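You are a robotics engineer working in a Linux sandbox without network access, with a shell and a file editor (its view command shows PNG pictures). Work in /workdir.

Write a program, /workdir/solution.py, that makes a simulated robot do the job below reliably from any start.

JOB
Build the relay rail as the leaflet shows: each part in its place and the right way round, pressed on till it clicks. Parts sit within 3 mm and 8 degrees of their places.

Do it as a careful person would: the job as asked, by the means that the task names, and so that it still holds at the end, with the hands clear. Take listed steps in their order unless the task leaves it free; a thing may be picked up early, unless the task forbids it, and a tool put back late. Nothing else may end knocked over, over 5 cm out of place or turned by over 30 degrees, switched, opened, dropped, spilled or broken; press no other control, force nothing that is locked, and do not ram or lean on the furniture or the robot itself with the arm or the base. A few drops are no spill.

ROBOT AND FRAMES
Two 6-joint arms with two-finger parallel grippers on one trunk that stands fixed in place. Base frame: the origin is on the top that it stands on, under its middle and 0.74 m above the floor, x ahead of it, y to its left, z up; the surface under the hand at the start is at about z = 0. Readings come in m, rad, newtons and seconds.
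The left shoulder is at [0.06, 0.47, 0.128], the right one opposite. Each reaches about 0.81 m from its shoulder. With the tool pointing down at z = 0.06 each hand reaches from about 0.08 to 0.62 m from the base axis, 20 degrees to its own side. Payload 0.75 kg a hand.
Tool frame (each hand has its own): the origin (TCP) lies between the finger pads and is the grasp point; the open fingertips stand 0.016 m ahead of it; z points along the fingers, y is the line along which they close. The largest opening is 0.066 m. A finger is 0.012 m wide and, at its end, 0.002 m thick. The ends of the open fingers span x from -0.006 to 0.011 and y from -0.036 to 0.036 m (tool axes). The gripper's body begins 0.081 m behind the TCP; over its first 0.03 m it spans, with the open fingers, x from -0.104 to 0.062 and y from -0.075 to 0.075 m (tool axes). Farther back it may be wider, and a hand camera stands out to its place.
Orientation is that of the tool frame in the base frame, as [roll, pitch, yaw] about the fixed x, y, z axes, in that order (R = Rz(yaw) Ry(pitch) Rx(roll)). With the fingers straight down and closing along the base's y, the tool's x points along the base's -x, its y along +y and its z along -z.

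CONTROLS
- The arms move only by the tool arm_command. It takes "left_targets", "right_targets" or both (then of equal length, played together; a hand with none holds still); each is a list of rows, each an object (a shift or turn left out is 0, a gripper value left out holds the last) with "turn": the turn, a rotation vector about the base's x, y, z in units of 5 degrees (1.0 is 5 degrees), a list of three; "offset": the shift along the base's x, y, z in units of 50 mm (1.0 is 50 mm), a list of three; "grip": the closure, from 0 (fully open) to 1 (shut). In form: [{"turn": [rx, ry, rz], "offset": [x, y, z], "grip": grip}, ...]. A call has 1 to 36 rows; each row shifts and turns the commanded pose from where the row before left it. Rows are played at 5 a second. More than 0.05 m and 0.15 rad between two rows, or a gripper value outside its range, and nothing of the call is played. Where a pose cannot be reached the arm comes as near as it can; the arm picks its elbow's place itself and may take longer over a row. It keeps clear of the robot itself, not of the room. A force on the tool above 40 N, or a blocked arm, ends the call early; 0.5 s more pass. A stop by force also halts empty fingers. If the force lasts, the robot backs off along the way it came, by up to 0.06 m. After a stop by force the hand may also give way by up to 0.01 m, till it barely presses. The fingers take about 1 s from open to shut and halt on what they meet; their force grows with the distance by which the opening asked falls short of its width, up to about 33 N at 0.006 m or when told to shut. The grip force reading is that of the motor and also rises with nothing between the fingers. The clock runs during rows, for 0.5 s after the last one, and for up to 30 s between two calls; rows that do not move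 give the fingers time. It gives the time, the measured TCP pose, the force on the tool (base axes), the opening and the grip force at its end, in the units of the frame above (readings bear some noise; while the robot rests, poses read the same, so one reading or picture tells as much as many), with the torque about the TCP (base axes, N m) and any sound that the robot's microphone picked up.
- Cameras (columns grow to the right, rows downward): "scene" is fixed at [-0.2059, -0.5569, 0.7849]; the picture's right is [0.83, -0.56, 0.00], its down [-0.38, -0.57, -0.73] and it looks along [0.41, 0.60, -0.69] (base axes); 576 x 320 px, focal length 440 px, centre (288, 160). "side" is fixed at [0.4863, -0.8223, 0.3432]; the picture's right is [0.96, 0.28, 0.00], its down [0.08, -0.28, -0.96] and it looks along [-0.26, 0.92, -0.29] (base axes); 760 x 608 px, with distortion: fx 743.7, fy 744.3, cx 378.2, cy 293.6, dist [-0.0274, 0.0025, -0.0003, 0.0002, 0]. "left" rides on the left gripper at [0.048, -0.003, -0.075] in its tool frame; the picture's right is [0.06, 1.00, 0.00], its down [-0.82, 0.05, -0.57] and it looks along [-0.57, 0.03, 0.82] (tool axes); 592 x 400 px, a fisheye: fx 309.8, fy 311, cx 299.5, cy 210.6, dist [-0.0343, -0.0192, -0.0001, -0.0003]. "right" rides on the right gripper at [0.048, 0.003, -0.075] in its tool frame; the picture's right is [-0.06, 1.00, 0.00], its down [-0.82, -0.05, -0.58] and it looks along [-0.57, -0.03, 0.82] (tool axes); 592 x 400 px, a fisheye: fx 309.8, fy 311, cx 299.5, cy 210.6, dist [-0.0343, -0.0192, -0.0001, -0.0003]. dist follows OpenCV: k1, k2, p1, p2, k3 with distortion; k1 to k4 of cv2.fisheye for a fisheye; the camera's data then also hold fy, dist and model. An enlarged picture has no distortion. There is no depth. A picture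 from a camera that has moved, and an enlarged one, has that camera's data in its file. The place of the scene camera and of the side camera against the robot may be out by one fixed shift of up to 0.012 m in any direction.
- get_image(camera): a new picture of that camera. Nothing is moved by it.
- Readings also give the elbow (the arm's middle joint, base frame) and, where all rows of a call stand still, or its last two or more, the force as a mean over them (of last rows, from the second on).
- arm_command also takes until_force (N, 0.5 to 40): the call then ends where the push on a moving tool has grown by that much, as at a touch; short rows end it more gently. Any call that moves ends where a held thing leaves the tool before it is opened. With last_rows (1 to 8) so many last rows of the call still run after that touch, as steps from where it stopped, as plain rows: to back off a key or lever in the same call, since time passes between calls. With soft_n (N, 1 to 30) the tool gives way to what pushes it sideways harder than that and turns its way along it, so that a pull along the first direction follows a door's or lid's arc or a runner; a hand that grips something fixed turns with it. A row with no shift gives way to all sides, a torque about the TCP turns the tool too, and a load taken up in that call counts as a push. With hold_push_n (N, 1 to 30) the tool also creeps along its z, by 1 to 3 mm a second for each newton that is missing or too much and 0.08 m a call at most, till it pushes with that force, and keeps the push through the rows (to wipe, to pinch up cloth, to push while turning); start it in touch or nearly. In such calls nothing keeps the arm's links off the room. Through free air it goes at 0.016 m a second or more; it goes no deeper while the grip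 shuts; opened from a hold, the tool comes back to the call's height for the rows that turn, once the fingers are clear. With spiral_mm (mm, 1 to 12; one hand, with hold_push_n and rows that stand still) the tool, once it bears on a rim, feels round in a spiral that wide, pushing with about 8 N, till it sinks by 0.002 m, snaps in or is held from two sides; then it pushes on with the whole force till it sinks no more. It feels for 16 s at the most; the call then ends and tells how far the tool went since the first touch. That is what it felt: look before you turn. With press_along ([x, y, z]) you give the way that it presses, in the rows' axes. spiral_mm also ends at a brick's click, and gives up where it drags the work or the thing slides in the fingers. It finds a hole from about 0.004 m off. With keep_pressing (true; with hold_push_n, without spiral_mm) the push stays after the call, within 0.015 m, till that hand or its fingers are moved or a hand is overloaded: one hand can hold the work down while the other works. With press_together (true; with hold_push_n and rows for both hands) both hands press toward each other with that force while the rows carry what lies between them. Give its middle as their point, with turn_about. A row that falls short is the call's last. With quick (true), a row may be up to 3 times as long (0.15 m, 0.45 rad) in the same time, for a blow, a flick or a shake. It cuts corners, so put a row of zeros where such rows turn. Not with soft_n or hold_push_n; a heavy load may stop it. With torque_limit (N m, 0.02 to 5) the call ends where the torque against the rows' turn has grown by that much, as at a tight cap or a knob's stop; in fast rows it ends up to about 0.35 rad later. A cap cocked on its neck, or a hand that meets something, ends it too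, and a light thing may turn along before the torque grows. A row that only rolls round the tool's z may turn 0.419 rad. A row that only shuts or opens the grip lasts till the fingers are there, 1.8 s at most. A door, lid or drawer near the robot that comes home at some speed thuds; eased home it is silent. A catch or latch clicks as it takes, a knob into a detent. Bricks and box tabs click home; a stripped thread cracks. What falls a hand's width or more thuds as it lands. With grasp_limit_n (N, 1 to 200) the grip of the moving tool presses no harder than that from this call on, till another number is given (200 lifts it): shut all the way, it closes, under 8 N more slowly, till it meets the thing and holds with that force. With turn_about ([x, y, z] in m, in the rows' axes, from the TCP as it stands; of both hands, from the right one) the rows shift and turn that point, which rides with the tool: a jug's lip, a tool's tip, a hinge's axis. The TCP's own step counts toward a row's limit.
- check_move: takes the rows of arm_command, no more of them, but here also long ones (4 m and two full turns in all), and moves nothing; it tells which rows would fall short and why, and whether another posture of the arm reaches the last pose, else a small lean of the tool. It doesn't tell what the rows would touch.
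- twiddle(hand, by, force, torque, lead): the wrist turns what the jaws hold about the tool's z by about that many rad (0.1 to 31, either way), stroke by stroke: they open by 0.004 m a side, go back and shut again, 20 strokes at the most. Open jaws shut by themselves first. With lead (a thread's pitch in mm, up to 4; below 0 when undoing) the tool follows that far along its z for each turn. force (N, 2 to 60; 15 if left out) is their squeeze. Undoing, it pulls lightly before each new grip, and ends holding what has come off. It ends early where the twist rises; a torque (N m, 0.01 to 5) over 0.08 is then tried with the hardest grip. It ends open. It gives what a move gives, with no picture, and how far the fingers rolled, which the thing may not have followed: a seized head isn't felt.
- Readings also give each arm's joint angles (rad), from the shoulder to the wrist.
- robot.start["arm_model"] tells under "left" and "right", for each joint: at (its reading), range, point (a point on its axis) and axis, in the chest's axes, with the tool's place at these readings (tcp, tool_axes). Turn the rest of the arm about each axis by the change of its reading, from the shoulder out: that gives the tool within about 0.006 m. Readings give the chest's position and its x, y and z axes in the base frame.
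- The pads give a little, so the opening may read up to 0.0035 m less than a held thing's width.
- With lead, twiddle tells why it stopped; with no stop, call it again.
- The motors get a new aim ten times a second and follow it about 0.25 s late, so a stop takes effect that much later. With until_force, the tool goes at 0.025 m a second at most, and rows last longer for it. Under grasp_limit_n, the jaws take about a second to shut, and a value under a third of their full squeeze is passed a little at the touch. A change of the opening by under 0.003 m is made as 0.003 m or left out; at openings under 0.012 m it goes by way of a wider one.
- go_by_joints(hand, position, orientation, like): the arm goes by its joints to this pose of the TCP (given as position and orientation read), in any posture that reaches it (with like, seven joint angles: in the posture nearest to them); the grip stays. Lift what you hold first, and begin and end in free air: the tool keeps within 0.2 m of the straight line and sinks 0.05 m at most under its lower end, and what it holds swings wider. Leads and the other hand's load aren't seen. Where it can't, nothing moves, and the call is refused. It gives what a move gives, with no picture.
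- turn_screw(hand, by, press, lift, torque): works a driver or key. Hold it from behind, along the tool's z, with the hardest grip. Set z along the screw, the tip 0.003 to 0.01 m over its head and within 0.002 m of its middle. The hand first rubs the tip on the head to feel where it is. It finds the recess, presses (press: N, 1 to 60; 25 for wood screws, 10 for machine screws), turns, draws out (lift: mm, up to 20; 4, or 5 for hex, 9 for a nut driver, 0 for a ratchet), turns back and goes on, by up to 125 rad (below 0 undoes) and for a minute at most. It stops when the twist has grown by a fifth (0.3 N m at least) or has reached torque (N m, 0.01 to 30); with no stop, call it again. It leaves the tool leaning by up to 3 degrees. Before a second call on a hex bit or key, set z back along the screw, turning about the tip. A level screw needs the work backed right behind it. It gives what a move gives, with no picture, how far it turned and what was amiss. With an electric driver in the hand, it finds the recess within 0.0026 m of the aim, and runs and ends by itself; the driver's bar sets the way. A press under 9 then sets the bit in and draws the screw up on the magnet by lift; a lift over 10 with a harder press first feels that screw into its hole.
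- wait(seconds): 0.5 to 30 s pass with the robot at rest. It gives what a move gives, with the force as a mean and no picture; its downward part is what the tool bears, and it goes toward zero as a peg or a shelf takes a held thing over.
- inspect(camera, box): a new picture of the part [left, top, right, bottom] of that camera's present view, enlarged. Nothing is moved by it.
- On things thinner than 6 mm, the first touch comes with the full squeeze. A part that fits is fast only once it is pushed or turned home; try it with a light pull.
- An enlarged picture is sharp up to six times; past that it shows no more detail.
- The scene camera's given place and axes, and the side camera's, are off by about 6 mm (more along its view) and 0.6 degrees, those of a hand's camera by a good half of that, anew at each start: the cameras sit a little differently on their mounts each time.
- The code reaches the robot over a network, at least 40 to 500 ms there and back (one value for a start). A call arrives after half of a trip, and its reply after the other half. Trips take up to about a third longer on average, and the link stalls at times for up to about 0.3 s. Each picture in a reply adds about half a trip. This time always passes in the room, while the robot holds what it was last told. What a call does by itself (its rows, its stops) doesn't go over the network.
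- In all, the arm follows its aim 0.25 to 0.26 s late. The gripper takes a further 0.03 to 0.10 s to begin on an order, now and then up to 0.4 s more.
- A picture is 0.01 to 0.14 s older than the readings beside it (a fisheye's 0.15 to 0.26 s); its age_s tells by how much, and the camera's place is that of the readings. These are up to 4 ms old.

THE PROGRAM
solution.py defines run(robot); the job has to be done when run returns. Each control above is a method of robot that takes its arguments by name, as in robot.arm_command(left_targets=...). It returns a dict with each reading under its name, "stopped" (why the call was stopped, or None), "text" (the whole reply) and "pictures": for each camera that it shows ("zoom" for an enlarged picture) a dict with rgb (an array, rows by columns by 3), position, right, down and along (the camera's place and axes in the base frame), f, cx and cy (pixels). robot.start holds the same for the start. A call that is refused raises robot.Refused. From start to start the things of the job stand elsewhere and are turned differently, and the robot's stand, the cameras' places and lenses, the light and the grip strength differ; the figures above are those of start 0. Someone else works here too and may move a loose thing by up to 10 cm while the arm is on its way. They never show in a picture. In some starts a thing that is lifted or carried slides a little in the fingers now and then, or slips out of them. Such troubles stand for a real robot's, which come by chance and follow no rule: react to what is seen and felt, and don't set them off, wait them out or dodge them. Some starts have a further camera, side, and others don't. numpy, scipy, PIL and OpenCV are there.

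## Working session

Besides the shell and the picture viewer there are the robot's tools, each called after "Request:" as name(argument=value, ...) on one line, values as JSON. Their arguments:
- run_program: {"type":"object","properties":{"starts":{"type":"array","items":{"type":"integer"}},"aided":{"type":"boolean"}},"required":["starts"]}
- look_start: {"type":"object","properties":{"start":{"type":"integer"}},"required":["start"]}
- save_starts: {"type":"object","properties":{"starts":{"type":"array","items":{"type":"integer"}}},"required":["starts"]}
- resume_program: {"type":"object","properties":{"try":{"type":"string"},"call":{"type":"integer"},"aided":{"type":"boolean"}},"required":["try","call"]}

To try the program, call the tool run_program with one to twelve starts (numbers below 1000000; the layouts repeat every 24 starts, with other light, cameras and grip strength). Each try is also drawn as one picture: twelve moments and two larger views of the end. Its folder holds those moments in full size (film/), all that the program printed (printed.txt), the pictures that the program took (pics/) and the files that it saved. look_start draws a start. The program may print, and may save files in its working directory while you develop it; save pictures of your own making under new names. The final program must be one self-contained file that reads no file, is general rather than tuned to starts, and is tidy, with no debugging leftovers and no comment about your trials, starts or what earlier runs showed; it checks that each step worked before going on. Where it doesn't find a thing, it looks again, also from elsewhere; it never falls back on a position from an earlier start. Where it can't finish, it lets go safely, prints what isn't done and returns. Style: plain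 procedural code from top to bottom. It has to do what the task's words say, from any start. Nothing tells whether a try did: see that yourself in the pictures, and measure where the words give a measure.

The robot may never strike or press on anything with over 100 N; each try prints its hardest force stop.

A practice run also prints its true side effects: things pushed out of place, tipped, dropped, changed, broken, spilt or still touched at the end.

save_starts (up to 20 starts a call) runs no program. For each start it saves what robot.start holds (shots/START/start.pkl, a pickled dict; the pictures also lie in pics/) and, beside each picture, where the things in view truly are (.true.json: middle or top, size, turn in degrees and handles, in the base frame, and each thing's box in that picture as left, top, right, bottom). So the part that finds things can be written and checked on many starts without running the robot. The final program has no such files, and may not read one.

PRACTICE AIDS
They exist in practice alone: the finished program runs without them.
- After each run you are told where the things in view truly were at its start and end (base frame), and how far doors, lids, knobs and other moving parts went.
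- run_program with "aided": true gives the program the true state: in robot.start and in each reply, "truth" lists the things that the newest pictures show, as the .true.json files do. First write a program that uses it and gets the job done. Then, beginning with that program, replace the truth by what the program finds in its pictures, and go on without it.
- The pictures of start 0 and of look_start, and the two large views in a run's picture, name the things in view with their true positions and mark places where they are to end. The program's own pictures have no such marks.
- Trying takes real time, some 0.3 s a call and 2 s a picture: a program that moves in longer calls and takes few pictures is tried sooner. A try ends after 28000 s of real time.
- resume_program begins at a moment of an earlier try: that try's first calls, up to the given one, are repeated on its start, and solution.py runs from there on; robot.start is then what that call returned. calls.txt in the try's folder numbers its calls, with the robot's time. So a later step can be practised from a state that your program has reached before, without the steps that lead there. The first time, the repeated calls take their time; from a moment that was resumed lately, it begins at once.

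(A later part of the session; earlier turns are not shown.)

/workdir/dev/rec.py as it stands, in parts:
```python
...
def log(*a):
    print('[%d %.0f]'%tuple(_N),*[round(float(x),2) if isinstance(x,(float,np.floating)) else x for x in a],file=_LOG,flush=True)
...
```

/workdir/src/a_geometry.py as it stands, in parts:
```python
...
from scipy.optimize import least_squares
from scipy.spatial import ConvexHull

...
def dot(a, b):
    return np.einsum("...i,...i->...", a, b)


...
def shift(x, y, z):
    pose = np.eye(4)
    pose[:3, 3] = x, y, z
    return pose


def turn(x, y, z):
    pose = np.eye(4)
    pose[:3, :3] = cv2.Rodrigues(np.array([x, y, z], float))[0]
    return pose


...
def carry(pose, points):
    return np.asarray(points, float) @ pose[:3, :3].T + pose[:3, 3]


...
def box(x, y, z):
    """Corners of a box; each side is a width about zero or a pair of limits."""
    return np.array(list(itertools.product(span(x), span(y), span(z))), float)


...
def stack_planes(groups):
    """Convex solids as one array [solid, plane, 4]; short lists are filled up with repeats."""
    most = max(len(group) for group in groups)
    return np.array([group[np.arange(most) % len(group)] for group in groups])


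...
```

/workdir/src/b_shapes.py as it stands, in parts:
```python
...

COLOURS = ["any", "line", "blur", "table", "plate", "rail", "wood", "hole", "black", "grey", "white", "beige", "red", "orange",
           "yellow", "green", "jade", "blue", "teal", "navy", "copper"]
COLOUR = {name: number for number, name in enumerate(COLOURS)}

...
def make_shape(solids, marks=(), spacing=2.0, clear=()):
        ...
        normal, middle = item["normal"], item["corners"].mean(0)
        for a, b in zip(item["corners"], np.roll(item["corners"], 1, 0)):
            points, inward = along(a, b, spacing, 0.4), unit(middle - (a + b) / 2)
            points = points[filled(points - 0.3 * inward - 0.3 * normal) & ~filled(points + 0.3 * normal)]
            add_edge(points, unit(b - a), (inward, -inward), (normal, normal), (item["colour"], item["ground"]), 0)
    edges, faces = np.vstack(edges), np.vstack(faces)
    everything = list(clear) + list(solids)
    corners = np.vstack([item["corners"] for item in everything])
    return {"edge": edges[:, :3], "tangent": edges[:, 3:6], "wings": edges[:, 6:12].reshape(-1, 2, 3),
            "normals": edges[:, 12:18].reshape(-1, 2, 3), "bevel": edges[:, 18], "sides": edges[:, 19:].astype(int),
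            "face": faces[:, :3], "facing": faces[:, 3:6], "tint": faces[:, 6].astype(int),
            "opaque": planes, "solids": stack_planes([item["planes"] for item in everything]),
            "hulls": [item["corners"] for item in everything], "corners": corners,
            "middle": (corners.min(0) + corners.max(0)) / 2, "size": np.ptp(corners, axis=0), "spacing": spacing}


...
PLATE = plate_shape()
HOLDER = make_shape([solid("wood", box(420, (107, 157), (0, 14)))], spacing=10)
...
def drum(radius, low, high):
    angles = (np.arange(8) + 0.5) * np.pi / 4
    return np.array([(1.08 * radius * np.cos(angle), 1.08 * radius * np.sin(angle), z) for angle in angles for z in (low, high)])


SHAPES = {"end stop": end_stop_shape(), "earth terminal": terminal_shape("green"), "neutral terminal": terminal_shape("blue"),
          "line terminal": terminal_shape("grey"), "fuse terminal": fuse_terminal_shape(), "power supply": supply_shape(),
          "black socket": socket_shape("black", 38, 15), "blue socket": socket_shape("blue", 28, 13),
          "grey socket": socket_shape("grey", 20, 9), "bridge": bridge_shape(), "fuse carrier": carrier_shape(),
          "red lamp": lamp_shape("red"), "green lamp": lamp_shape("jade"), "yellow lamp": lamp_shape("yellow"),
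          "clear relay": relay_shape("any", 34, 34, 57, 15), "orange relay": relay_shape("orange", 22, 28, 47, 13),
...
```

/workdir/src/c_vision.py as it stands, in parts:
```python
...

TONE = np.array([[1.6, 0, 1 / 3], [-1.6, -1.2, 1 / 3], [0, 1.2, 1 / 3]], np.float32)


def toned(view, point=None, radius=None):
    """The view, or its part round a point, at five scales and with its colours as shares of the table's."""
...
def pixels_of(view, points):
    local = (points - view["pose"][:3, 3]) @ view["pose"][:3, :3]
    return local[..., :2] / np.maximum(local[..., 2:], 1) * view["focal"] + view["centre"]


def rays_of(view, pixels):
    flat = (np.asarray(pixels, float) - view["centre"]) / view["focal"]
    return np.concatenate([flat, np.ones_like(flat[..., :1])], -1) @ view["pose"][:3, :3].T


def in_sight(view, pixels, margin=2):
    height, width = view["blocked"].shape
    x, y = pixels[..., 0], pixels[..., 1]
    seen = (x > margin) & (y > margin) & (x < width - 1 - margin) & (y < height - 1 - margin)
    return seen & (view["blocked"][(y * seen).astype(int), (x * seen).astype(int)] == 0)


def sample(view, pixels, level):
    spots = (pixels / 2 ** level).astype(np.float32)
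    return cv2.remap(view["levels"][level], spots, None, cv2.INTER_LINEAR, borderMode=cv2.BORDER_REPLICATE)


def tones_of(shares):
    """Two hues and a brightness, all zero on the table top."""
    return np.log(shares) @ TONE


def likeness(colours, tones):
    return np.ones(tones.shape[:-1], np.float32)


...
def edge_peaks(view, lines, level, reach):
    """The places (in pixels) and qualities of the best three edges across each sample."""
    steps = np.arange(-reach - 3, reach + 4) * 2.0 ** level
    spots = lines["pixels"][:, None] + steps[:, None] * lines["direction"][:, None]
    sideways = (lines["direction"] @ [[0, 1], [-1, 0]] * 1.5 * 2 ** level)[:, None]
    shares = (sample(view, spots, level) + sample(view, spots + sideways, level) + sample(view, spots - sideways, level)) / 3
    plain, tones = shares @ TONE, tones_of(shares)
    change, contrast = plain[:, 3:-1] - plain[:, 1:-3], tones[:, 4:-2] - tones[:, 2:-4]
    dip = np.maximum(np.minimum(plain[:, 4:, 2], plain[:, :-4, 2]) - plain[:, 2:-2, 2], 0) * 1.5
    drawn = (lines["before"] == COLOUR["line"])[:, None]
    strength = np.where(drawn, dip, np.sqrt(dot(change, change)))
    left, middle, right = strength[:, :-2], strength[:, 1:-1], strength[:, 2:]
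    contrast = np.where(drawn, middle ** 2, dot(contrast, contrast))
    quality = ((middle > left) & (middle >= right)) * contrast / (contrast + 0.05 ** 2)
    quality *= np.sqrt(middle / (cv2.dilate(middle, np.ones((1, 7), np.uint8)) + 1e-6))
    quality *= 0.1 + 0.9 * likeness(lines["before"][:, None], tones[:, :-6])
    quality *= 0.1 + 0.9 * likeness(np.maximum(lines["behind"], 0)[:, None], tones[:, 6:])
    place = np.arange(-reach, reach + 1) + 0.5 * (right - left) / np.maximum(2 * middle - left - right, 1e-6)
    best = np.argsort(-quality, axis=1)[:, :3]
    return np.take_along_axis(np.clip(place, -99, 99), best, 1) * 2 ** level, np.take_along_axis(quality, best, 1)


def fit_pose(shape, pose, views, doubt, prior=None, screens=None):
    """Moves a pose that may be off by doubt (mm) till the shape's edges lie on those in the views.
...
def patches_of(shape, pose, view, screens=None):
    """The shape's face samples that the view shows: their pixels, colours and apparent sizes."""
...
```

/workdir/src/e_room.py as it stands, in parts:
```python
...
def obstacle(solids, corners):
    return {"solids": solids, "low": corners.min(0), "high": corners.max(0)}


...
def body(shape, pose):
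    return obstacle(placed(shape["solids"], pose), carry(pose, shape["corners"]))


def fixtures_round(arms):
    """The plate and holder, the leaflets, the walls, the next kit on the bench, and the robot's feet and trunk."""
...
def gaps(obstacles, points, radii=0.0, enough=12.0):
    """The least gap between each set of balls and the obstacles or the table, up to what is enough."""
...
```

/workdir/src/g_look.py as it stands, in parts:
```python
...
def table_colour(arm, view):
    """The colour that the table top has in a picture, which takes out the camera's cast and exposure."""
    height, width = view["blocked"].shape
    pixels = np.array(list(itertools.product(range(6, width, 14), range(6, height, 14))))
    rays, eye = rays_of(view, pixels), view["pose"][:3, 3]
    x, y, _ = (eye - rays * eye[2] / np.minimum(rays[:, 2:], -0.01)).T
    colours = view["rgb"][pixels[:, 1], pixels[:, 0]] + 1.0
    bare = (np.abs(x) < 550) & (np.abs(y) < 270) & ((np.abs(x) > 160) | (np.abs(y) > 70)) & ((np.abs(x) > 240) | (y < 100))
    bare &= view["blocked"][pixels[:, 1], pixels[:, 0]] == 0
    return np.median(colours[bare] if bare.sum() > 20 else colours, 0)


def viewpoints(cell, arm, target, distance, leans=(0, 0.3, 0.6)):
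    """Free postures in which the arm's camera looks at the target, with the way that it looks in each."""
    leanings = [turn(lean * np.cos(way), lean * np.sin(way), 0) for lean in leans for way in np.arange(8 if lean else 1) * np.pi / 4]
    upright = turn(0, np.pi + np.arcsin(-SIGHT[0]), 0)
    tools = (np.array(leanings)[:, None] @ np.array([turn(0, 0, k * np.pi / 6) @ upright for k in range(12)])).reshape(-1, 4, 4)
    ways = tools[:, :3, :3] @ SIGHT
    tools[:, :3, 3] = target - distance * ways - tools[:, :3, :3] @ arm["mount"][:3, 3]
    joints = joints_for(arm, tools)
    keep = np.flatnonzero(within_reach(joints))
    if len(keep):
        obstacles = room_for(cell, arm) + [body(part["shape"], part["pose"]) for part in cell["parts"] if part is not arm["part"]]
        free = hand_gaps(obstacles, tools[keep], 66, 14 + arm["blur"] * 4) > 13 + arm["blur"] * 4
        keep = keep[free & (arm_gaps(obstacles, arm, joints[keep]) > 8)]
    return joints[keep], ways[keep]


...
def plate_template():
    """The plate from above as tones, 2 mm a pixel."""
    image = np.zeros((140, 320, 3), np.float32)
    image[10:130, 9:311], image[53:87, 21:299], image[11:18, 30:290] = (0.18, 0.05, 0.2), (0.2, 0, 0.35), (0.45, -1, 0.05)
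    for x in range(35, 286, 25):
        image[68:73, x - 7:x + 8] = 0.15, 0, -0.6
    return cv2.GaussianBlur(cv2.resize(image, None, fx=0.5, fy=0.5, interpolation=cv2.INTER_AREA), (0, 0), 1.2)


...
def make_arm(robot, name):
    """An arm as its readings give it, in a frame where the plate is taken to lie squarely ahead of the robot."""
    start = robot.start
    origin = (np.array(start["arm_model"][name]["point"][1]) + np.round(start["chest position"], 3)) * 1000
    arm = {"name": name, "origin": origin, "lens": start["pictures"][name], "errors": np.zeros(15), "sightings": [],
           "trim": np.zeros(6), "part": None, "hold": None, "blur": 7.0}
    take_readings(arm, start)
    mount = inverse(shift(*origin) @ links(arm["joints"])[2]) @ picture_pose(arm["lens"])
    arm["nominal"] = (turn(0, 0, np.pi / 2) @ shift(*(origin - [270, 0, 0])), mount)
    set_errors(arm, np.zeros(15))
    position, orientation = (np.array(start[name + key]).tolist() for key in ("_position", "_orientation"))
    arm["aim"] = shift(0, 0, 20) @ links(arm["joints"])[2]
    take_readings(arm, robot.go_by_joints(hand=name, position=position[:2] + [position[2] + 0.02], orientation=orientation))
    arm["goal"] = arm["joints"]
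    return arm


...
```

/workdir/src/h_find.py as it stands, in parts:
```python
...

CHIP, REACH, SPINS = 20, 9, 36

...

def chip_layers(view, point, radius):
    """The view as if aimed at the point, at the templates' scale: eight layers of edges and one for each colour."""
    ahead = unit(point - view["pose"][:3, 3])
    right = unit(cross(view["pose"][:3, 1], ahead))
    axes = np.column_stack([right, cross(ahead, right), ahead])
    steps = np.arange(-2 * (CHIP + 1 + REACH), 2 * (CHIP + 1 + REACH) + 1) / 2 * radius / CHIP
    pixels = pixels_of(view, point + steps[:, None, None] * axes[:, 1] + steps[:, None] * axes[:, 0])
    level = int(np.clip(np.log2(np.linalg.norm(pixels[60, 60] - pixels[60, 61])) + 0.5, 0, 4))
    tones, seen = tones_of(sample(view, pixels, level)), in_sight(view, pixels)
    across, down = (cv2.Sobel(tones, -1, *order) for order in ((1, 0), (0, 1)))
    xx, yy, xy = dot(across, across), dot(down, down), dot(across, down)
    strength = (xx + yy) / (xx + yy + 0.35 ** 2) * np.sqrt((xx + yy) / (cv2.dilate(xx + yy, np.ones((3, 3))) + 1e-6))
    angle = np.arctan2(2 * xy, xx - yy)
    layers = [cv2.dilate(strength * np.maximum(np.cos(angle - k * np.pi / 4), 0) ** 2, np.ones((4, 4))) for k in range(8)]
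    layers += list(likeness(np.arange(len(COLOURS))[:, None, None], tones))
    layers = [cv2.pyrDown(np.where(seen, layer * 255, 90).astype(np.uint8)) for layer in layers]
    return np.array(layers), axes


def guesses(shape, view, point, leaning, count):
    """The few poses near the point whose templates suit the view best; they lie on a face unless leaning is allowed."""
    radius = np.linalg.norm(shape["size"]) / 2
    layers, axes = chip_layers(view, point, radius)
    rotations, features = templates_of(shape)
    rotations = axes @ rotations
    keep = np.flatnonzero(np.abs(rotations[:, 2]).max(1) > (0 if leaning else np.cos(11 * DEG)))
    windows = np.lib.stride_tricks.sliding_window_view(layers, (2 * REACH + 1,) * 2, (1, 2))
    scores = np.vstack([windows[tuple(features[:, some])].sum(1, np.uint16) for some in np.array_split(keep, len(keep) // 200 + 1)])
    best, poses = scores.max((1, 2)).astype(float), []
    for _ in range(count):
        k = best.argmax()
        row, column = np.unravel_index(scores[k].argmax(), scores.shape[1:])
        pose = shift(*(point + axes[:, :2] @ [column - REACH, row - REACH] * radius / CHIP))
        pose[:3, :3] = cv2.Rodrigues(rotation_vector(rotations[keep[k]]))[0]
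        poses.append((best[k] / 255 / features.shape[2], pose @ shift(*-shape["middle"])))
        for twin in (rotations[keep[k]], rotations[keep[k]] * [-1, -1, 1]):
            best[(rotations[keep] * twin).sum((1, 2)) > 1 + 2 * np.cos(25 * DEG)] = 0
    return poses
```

View /workdir/tmp/m.png

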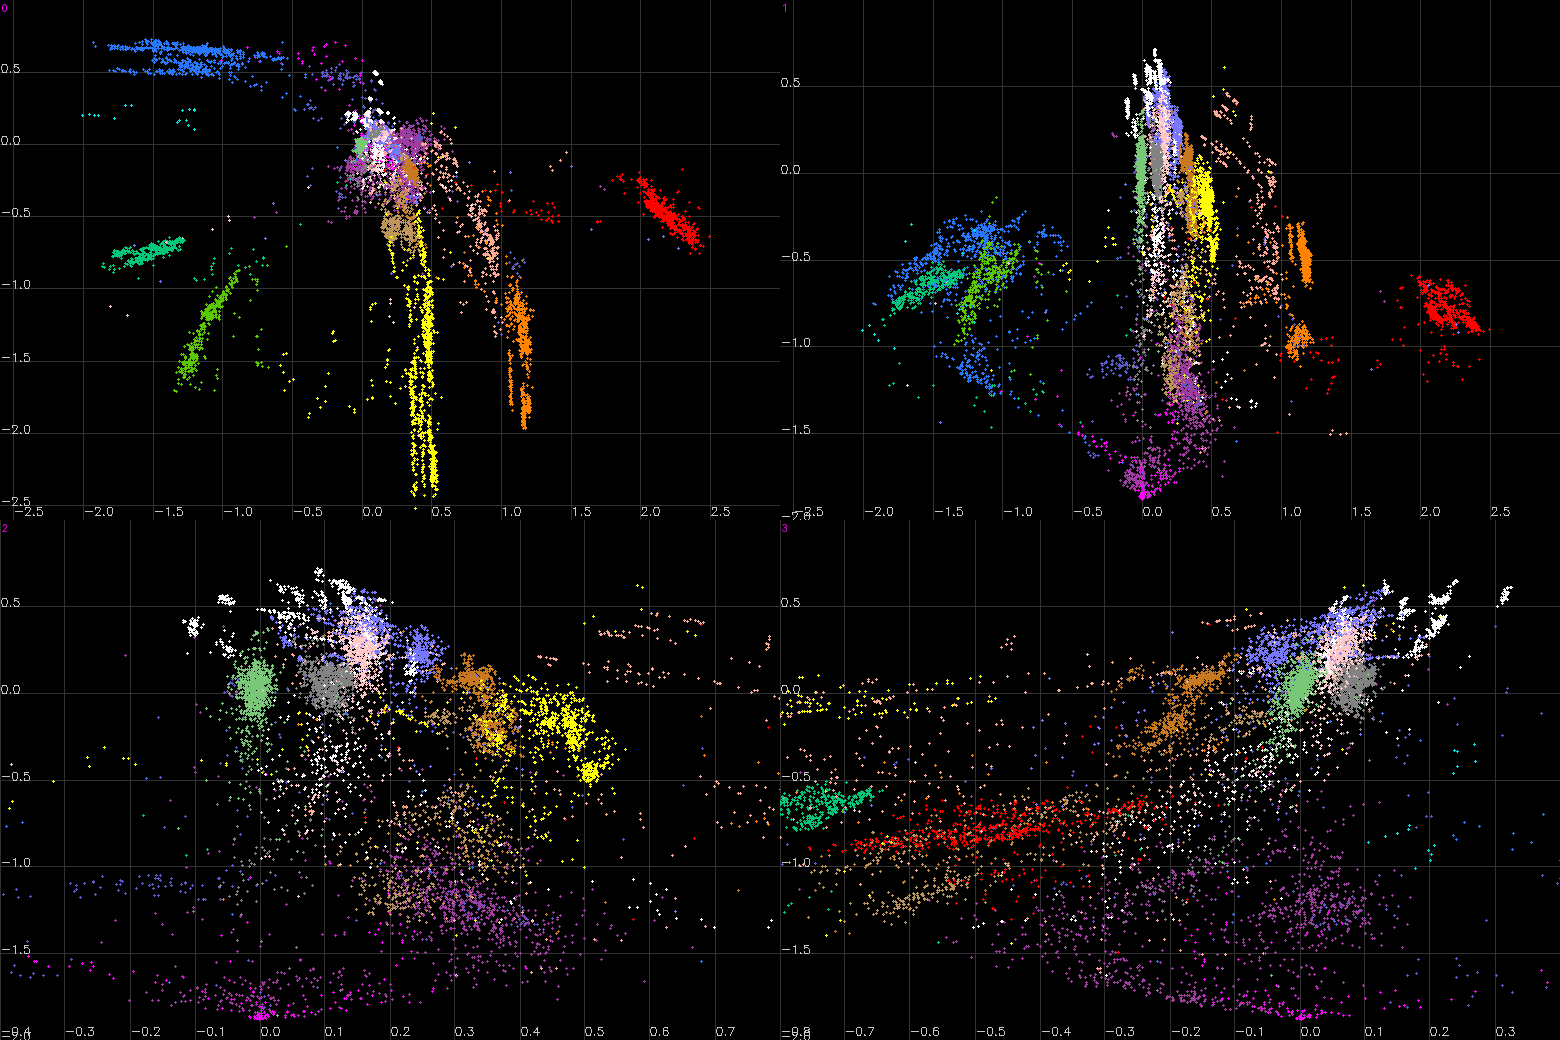

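```bash
cd /workdir && python - <<'E'
s=open('/workdir/src/b_shapes.py').read()
a=s.index('COLOURS =');b=s.index('COLOUR = ')
s=s[:a]+'''# Each colour is a range of redness, of blueness and of brightness, measured against the table top.
COLOURS = {"any": (-9, 9, -9, 9, -9, 9), "line": (-9, 9, -9, 9, -9, 9), "blur": (-9, 9, -9, 9, -9, 9),
           "plate": (0.05, 0.21, -0.14, 0.1, -1.0, 0.6), "rail": (0.0, 0.33, -0.25, 0.1, -0.9, 0.7),
           "wood": (0.25, 0.46, -0.38, -0.08, -1.0, 0.3), "hole": (-0.6, 0.55, -0.3, 1.0, -2.0, -0.7),
           "black": (0.0, 0.55, -0.1, 0.48, -2.0, -0.8), "grey": (0.07, 0.18, -0.02, 0.14, -1.25, 0.25),
           "white": (0.07, 0.24, -0.14, 0.1, -0.8, 0.8), "beige": (0.22, 0.44, -0.42, -0.03, -1.3, 0.0),
           "red": (1.7, 2.5, -0.55, -0.05, -1.3, -0.4), "orange": (1.0, 1.3, -1.9, -0.7, -1.15, -0.1),
           "yellow": (0.25, 0.58, -2.4, -0.65, -0.95, 0.2), "green": (-1.35, -0.8, -1.55, -0.8, -1.35, -0.25),
           "jade": (-1.85, -1.15, -0.72, -0.42, -1.35, -0.35), "blue": (-1.85, -0.65, 0.55, 0.9, -1.35, -0.1),
           "teal": (-2.0, -1.0, 0.2, 0.45, -1.2, -0.2), "navy": (-0.6, 0.1, 0.3, 0.85, -1.8, -0.7),
           "copper": (0.52, 0.98, -1.0, -0.12, -1.1, 0.45)}
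'''+s[b:]
s=s.replace('''    return {"edge": edges[:, :3],''','''    odd = KDTree(edges[:, :3]).query(edges[:, :3] * [-1, -1, 1])[0] > max(1.6, spacing)
    return {"key": odd, "edge": edges[:, :3],''')
open('/workdir/src/b_shapes.py','w').write(s)
s=open('/workdir/src/a_geometry.py').read().replace('import ConvexHull','import ConvexHull, KDTree');open('/workdir/src/a_geometry.py','w').write(s)
s=open('/workdir/src/c_vision.py').read()
s=s.replace('''TONE = np.array([[1.6, 0, 1 / 3], [-1.6, -1.2, 1 / 3], [0, 1.2, 1 / 3]], np.float32)
''','''TONE = np.float32([[1.6, 0, 0], [-1.6, -1.2, 0], [0, 1.2, 0]]) + np.float32([-0.05, -0.22, 1]) / 3
RANGES = np.float32(list(COLOURS.values())).reshape(-1, 3, 2)
''').replace('''    return np.ones(tones.shape[:-1], np.float32)
''','''    """How well tones pass for colours, from 0 to 1."""
    middle, half = RANGES.mean(2)[colours], np.ptp(RANGES, axis=2)[colours] / 2
    excess = np.maximum(np.abs(tones - middle) - half, 0) / (0.02 + 0.35 * half)
    return 1 / (1 + dot(excess, excess)) ** 2
''').replace("contrast / (contrast + 0.05 ** 2)","contrast / (contrast + 0.04 ** 2 + (0.03 / plain[:, 3:-3, 2]) ** 2)")
open('/workdir/src/c_vision.py','w').write(s)
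s=open('/workdir/src/g_look.py').read()
a=s.index('    bare = (np.abs(x) < 550)');b=s.index('def viewpoints')
s=s[:a]+'''    free = view["blocked"][pixels[:, 1], pixels[:, 0]] == 0
    if len(arm["casts"]) < 8:
        bare = free & (y > -200) & (y < 100) & ((np.abs(x) > 160) | (np.abs(y) > 70))
        greenest = colours[bare if bare.sum() > 60 else free]
        greenest = np.median(greenest[np.argsort(greenest[:, 0] / greenest[:, 1])[:len(greenest) * 4 // 5]], 0)
        arm["casts"].append(greenest / greenest[1])
    cast = np.median(arm["casts"], 0)
    redness, blueness = np.log(colours / colours[:, 1:2] / cast).T[::2]
    table = free & (np.abs(redness) < 0.035) & (np.abs(blueness) < 0.09) & (colours[:, 1] > 45)
    plate = free & (np.abs(redness - 0.1) < 0.06) & (np.abs(x) < 150) & (np.abs(np.abs(y) - 38) < 20) & (colours[:, 1] > 45)
    levels = np.r_[colours[table, 1], colours[plate, 1] / 1.33, [140] * 5]
    return cast * np.percentile(levels, 55)


'''+s[b:]
s=s.replace('"sightings": [],\n','"sightings": [], "casts": [],\n')
s=s.replace("(0.18, 0.05, 0.2), (0.2, 0, 0.35), (0.45, -1, 0.05)","(0.15, 0, 0.2), (0.2, -0.05, 0.35), (0.45, -1, 0.05)")
open('/workdir/src/g_look.py','w').write(s)
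s=open('/workdir/src/h_find.py').read()
s=s.replace("CHIP, REACH, SPINS = 20, 9, 36","CHIP, SPINS = 20, 36").replace("def chip_layers(view, point, radius)","def chip_layers(view, point, radius, reach, colours)").replace("REACH","reach").replace("leaning, count):","leaning, count, reach=8):").replace("chip_layers(view, point, radius)",'chip_layers(view, point, radius, reach, set(shape["tint"]))')
s=s.replace('''    layers += list(likeness(np.arange(len(COLOURS))[:, None, None], tones))
    layers = [cv2.pyrDown(np.where(seen, layer * 255, 90).astype(np.uint8)) for layer in layers]
    return np.array(layers), axes
''','''    layers += [likeness(colour, tones) for colour in colours]
    stack = np.zeros((8 + len(COLOURS), len(steps) // 2 + 1, len(steps) // 2 + 1), np.uint8)
    stack[[*range(8), *(8 + colour for colour in colours)]] = [cv2.pyrDown(np.where(seen, layer * 255, 90).astype(np.uint8)) for layer in layers]
    return stack, axes
''').replace("poses.append((best[k] / 255 / features.shape[2], pose @ shift(*-shape[\"middle\"])))","poses.append(pose @ shift(*-shape[\"middle\"]))")
s+='''

SEEDS = {"beige": (110, ["end stop"]), "green": (250, ["earth terminal"]), "blue": (250, ["neutral terminal", "blue socket"]),
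         "grey": (350, ["line terminal", "grey socket"]), "white": (200, ["power supply", "white relay"]),
         "black": (50, ["fuse terminal", "black socket", "clear relay", "white relay"]), "red": (50, ["bridge", "red lamp"]),
         "yellow": (60, ["fuse carrier", "yellow lamp"]), "jade": (50, ["green lamp"]), "orange": (150, ["orange relay"]),
         "copper": (90, ["clear relay"])}
FLIP = turn(0, 0, np.pi)


def cover(mask, view, hulls, grow=1.5):
    """Paints convex hulls, grown a little, into a mask of half the view's size."""
    for corners in hulls:
        points = np.vstack([corners + (corners[k] - corners) * share for k in (0, -1) for share in (0, 0.3, 0.6)])
        points = (points[:, None] + box(2, 2, 2) * grow).reshape(-1, 3)
        points = points[(points - view["pose"][:3, 3]) @ view["pose"][:3, 2] > 3]
        if len(points) > 2:
            cv2.fillConvexPoly(mask, cv2.convexHull(np.clip(pixels_of(view, points) / 2, -1e4, 1e4).astype(np.int32)), 1)
    return mask


def hulls_of(parts):
    return [carry(part["pose"], corners) for part in parts for corners in part["shape"]["hulls"]]


def seeds_in(cell, view):
    """The blots of part colours that nothing known accounts for, as colour, place, area and view."""
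    view = toned(view)
    tones = tones_of(view["levels"][1])
    size, eye = tones.shape[:2], view["pose"][:3, 3]
    rays = rays_of(view, np.stack(np.meshgrid(np.arange(size[1]), np.arange(size[0])), -1) * 2)
    x, y, _ = np.moveaxis(eye - rays * eye[2] / np.minimum(rays[..., 2:], -0.01), 2, 0)
    usable = (x > -592) & (x < 420) & (np.abs(y - 50) < 370) & ((np.abs(x) > 215) | (y < 202)) & (view["blocked"][::2, ::2] == 0)
    known = hulls_of(lying(cell)) + [item["corners"] for item in cell["fixtures"][2:] if np.ptp(item["corners"], axis=0).max() < 850]
    usable &= cover(np.zeros(size, np.uint8), view, known) == 0
    plate, holder, stripe = (cover(np.zeros(size, np.uint8), view, hulls) > 0
                             for hulls in (PLATE["hulls"], HOLDER["hulls"], [box(260, (-59, -52), (8, 8))]))
    usual = {"beige": plate | holder, "grey": plate, "white": plate | (tones[..., 2] < 0.15), "yellow": stripe, "copper": holder}
    mounted = [body(part["shape"], part["pose"]) for part in cell["parts"] if part["done"]] + cell["fixtures"][:2]
    seeds = []
    for colour, (least, _) in SEEDS.items():
        mask = (likeness(COLOUR[colour], tones) > 0.45) & usable & ~usual.get(colour, np.False_)
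        mask = cv2.morphologyEx(mask.astype(np.uint8), cv2.MORPH_OPEN, np.ones((3, 3)))
        _, _, stats, middles = cv2.connectedComponentsWithStats(cv2.morphologyEx(mask, cv2.MORPH_CLOSE, np.ones((5, 5))))
        for count, middle in zip(stats[1:, 4], middles[1:]):
            ray = rays_of(view, middle * 2)
            area = count * (2 * eye[2] / ray[2] / view["focal"]) ** 2 / np.linalg.norm(ray)
            if area > least:
                points = eye + ray * (np.arange(120, 7, -4)[:, None] - eye[2]) / ray[2]
                seeds.append((colour, points[np.argmax(gaps(mounted, points[:, None]) < 10)], area, view["number"]))
    return seeds


def lying(cell, but=None):
    """The parts whose place is known, apart from those in a hand."""
    held = [arm["part"] for arm in cell["arms"]] + [but]
    return [part for part in cell["parts"] if part["pose"] is not None and not any(part is other for other in held)]


def screens_near(cell, point, but=None):
    """The solids that may hide something at the point."""
    items = cell["fixtures"] + [body(part["shape"], part["pose"]) for part in lying(cell, but) if part["name"] != "clear relay"]
    near = [item for item in items if (np.maximum(item["low"] - point, point - item["high"]) < 60).all()]
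    return stack_planes([planes for item in near for planes in item["solids"][:2]]) if near else None


def views_of(views, point, radius, count=3):
    """The views that show most of what lies round the point, cut down to it."""
    ring = point + drum(radius * 0.7, -5, 5)
    shares = [in_sight(view, pixels_of(view, ring)).mean() - np.linalg.norm(point - view["pose"][:3, 3]) / 4000 for view in views]
    return [toned(views[k], point, radius + 25) for k in np.argsort(shares)[::-1][:count] if shares[k] > 0.4]


def colour_score(shape, pose, views, screens):
    total, weight = 1.0, 2.0
    for view in views:
        pixels, tints, areas = patches_of(shape, pose, view, screens)
        if len(tints):
            areas = areas * (tints > COLOUR["blur"])
            total += likeness(tints, tones_of(sample(view, pixels[None], 1))[0]) @ areas
            weight += areas.sum()
    return total / weight


def judge(shape, pose, views, doubt, screens, prior=None):
    """Fits a pose and scores it by its edges and its colours."""
    pose, score, _ = fit_pose(shape, pose, views, doubt, prior, screens)
    return score * colour_score(shape, pose, views, screens) ** 0.5, pose


def rested(cell, shape, pose, eye):
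    """The pose moved along the line of sight till the shape about rests on what lies under it."""
    obstacles = cell["fixtures"][:2] + [body(part["shape"], part["pose"]) for part in cell["parts"] if part["done"]]
    middle = carry(pose, shape["middle"])
    steps = (eye - middle) / (eye - middle)[2] * np.arange(-40, 40, 1.5)[:, None]
    free = gaps(obstacles, carry(pose, shape["face"][::3]) + steps[:, None], enough=1) > -1.5
    return shift(*steps[np.argmax(free)]) @ pose


def best_pose(cell, shape, point, views, leaning, screens, reach=8):
    """The best pose for a shape near a point, with its score."""
    first = views[:1]
    starts = [rested(cell, shape, pose, first[0]["pose"][:3, 3]) for pose in guesses(shape, first[0], point, leaning, 6 if leaning else 3, reach)]
    firmness = np.diag([0.002, 0.002, 0.3, 4, 4, 2])
    found = sorted((judge(shape, pose, first, np.linalg.norm(shape["size"]) / 14, screens, (pose, firmness)) for pose in starts),
                   key=lambda item: -item[0])
    turns = (np.eye(4), FLIP) if shape["key"].any() else (np.eye(4),)
    found = [judge(shape, pose @ extra, views, 5, screens) for score, pose in found[:3] for extra in turns
             if score > max(0.22, found[0][0] * 0.8)]
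    return judge(shape, max(found, key=lambda item: item[0])[1], views, 3, screens) if found else (0.0, None)


def find_parts(cell, views):
    """Looks for the missing parts in the views. Returns the places of the blots that remain unexplained."""
    seeds = []
    for leaning, needed in ((False, 0.5), (True, 0.36)):
        missing = {part["name"] for part in cell["parts"] if part["pose"] is None}
        seeds, found = [], []
        for seed in sorted((seed for view in views for seed in seeds_in(cell, view)) if missing else [], key=lambda seed: -seed[2]):
            if missing & set(SEEDS[seed[0]][1]) and all(seed[0] != other[0] or np.linalg.norm(seed[1] - other[1]) > 6 + other[2] ** 0.5 / 4 for other in seeds):
                seeds.append(seed)
        for colour, point, area, _ in seeds:
            if any(score > 0.6 and gaps([body(SHAPES[name], pose)], point[None], enough=5) < 4 for score, pose, name in found):
                continue
            screens = screens_near(cell, point)
            for name in sorted(missing & set(SEEDS[colour][1])):
                shape = SHAPES[name]
                near = views_of(views, point, np.linalg.norm(shape["size"]) / 2)
                minor = colour in ("black", "copper") and "relay" in name
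                if near and (area < 2200 if minor else area > np.prod(np.sort(shape["size"])[:2]) / 3):
                    found.append((*best_pose(cell, shape, point, near, leaning, screens, 14 if minor else 9), name))
        for score, pose, name in sorted(found, key=lambda item: -item[0]):
            part = next((part for part in cell["parts"] if part["name"] == name and part["pose"] is None), None)
            if part and score > needed * (0.75 if name == "clear relay" else 1):
                others = cell["fixtures"] + [body(other["shape"], other["pose"]) for other in lying(cell)]
                core = part["shape"]["hulls"][0].mean(0)
                if gaps(others, carry(pose, (part["shape"]["hulls"][0] + core) / 2)) > -1:
                    part.update(pose=pose, score=score, way=0.0)
        cell["found"] = cell.get("found", []) + found  # DEV
    return [seed[1] for seed in seeds]
'''
open('/workdir/src/h_find.py','w').write(s)
s=open('/workdir/src/e_room.py').read().replace('return {"solids": solids, "low"','return {"solids": solids, "corners": corners, "low"');open('/workdir/src/e_room.py','w').write(s)
E
sed -i 's/, area, view\["number"\]))/, area))/; s/for colour, point, area, _ in seeds/for colour, point, area in seeds/; s/as colour, place, area and view/as colour, place and area/' src/h_find.py
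cat > tmp/det1.py <<'E'
import sys;sys.path.insert(0,"/workdir/dev")
from lib import *
NAMES=list(SHAPES)+['end stop','line terminal']
TR=pickle.load(open('tmp/truth.pkl','rb'))
def load(d):
    arms,V,_,B=pickle.load(open(d+'/survey.pkl','rb'))
    for a in arms:
        if 'casts' not in a:
            a['casts']=[]
            for v in 2*[v for v in V if v['arm']==a['name']]: v['table']=table_colour(a,v)
    return {'arms':arms,'fixtures':fixtures_round(arms),'parts':[{'name':n,'shape':SHAPES[n],'pose':None,'done':False} for n in NAMES]},V,B
if __name__=='__main__':
  for d in sys.argv[1:]:
    cell,V,B=load(d);st=int(d.split('start')[-1])%24;t=time.process_time()
    left=find_parts(cell,V);T=np.array([carry(B,np.array(t['centre'])*1000) for s,t in TR if s==st]);o=[]
    for p in cell['parts']:
        n=''.join(w[:3] for w in p['name'].split())
        if p['pose'] is None: o.append(n+':MISSING(%.2f)'%max([0]+[f[0] for f in cell['found'] if f[2]==p['name']]));continue
        c=carry(p['pose'],p['shape']['corners']);m=(c.min(0)+c.max(0))/2;e=np.linalg.norm(T-m,axis=1).min()
        o.append('%s:%.2f'%(n,p['score'])+('' if e<12 or 'relay' in p['name'] else '(OFF %d)'%e)+(' z%.1f'%c[:,2].min() if abs(c[:,2].min())>1.2 else '')+(' tilt%d'%np.degrees(np.arccos(np.abs(p['pose'][2,:3]).max())) if np.abs(p['pose'][2,:3]).max()<.997 else ''))
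    false=[(round(float(f[0]),2),f[2]) for f in cell['found'] if f[0]>.3 and not any(p['name']==f[2] and p['pose'] is not None and np.linalg.norm(carry(p['pose'],p['shape']['middle'])-carry(f[1],p['shape']['middle']))<25 for p in cell['parts'])]
    print(d[5:],'%.0fs'%(time.process_time()-t),len(cell['found']),', '.join(o),'| false',sorted(false)[::-1][:3],flush=True)
    pickle.dump([(p['name'],p['pose'],p.get('score')) for p in cell['parts']],open(d+'/found.pkl','wb'))
E
python tmp/det1.py runs/013_start{28,0,13} > tmp/o1.txt 2>&1 & python tmp/det1.py runs/013_start{31,1,15} 2>&1 | tail; wait; tail tmp/o1.txt
```

```text
013_start31 12s 112 endsto:0.71, earter:0.57, neuter:0.67, linter:0.82, fuster:0.83, powsup:0.77, blasoc:0.72, blusoc:0.75, gresoc:0.70, bri:0.49, fuscar:0.56 z-1.6, redlam:0.50, grelam:0.47 tilt35, yellam:0.60, clerel:0.48 z1.7 tilt15, orarel:0.52 tilt16, whirel:0.56 z-1.6, endsto:0.61, linter:0.74 | false [(0.4, 'red lamp'), (0.4, 'red lamp'), (0.39, 'white relay')]
013_start1 15s 141 endsto:0.53, earter:0.65, neuter:0.76, linter:0.72, fuster:0.66, powsup:0.63(OFF 14), blasoc:0.65, blusoc:0.62, gresoc:0.63, bri:0.49, fuscar:0.67, redlam:MISSING(0.60), grelam:MISSING(0.34), yellam:0.47 z-2.4 tilt14, clerel:0.40 tilt12, orarel:0.41, whirel:0.52 tilt21, endsto:0.44, linter:0.72 | false [(0.6, 'red lamp'), (0.57, 'red lamp'), (0.39, 'yellow lamp')]
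013_start15 13s 184 endsto:0.42, earter:MISSING(0.00), neuter:0.81 z1.3, linter:0.51, fuster:0.80, powsup:0.50 z-11.5 tilt9, blasoc:0.70, blusoc:0.79, gresoc:0.68, bri:0.55 tilt17, fuscar:0.55 z-2.3 tilt6, redlam:0.54, grelam:MISSING(0.00), yellam:0.52, clerel:0.54 tilt19, orarel:MISSING(0.26), whirel:0.61 z7.3, endsto:0.37, linter:0.51 | false [(0.45, 'neutral terminal'), (0.41, 'line terminal'), (0.4, 'line terminal')]
013_start28 22s 162 endsto:0.63, earter:0.53, neuter:0.73, linter:0.77, fuster:0.67, powsup:0.78, blasoc:0.72 z-1.5, blusoc:0.62, gresoc:0.62, bri:0.53, fuscar:0.61(OFF 12) z-5.3 tilt10, redlam:0.58 z1.2, grelam:0.42 z-2.1 tilt5, yellam:0.64 z5.9 tilt16, clerel:0.38 z69.3 tilt49, orarel:MISSING(0.30), whirel:0.63, endsto:0.53, linter:0.63 | false [(0.53, 'red lamp'), (0.47, 'black socket'), (0.42, 'grey socket')]
013_start0 10s 125 endsto:0.56, earter:0.74, neuter:0.63, linter:0.90 z-2.7, fuster:0.77, powsup:0.75, blasoc:0.61, blusoc:0.71, gresoc:0.69 z-1.9, bri:0.46 tilt9, fuscar:0.59 z6.1, redlam:0.52 z-1.6 tilt11, grelam:MISSING(0.00), yellam:0.44 tilt25, clerel:0.42 tilt16, orarel:0.50 z-1.7, whirel:0.62 tilt12, endsto:0.45, linter:0.69 | false [(0.47, 'line terminal'), (0.44, 'grey socket'), (0.41, 'red lamp')]
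013_start13 9s 111 endsto:0.68, earter:0.54, neuter:0.64, linter:0.76, fuster:0.78 z-1.7, powsup:0.79 z-1.4, blasoc:0.76, blusoc:0.79, gresoc:0.68, bri:0.46 z-1.7 tilt7, fuscar:0.64 tilt13, redlam:MISSING(0.44), grelam:0.44 z1.6 tilt32, yellam:0.65(OFF 13) z1.4 tilt12, clerel:0.52 tilt15, orarel:0.54 z6.2, whirel:0.58, endsto:0.58, linter:0.69 | false [(0.49, 'blue socket'), (0.46, 'blue socket'), (0.44, 'red lamp')]
```

```bash
cd /workdir && wc -l src/*.py dev/*.py && ls runs tmp
```

```text
  113 src/a_geometry.py
  227 src/b_shapes.py
  163 src/c_vision.py
   81 src/d_arm.py
  104 src/e_room.py
  114 src/f_motion.py
  184 src/g_look.py
  214 src/h_find.py
   49 dev/base0.py
    7 dev/build.py
   25 dev/lib.py
   26 dev/rec.py
 1307 total
runs:
002_start1
004_start0
005_start0
006_start0
006_start1
006_start4
006_start5
007_start0
007_start3
007_start4
007_start7
008_start4
008_start7
009_start7
010_start0
010_start1
011_start1
012_start4
012_start7
013_start0
013_start1
013_start13
013_start15
013_start19
013_start22
013_start28
013_start31

tmp:
cal1.py
cal2.py
cal3.py
cal4.pkl
cal4.py
cal7.pkl
close.pkl
col1.py
ctl.py
ctl2.py
ctl3.py
det1.py
dim1.py
dim2.py
dim3.py
grip.py
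m.png
mont.py
o1.txt
rect.py
room.py
room2.py
room3.py
scenes.png
truth.pkl
x_cal.py
x_ctl.py
x_ctl2.py
```

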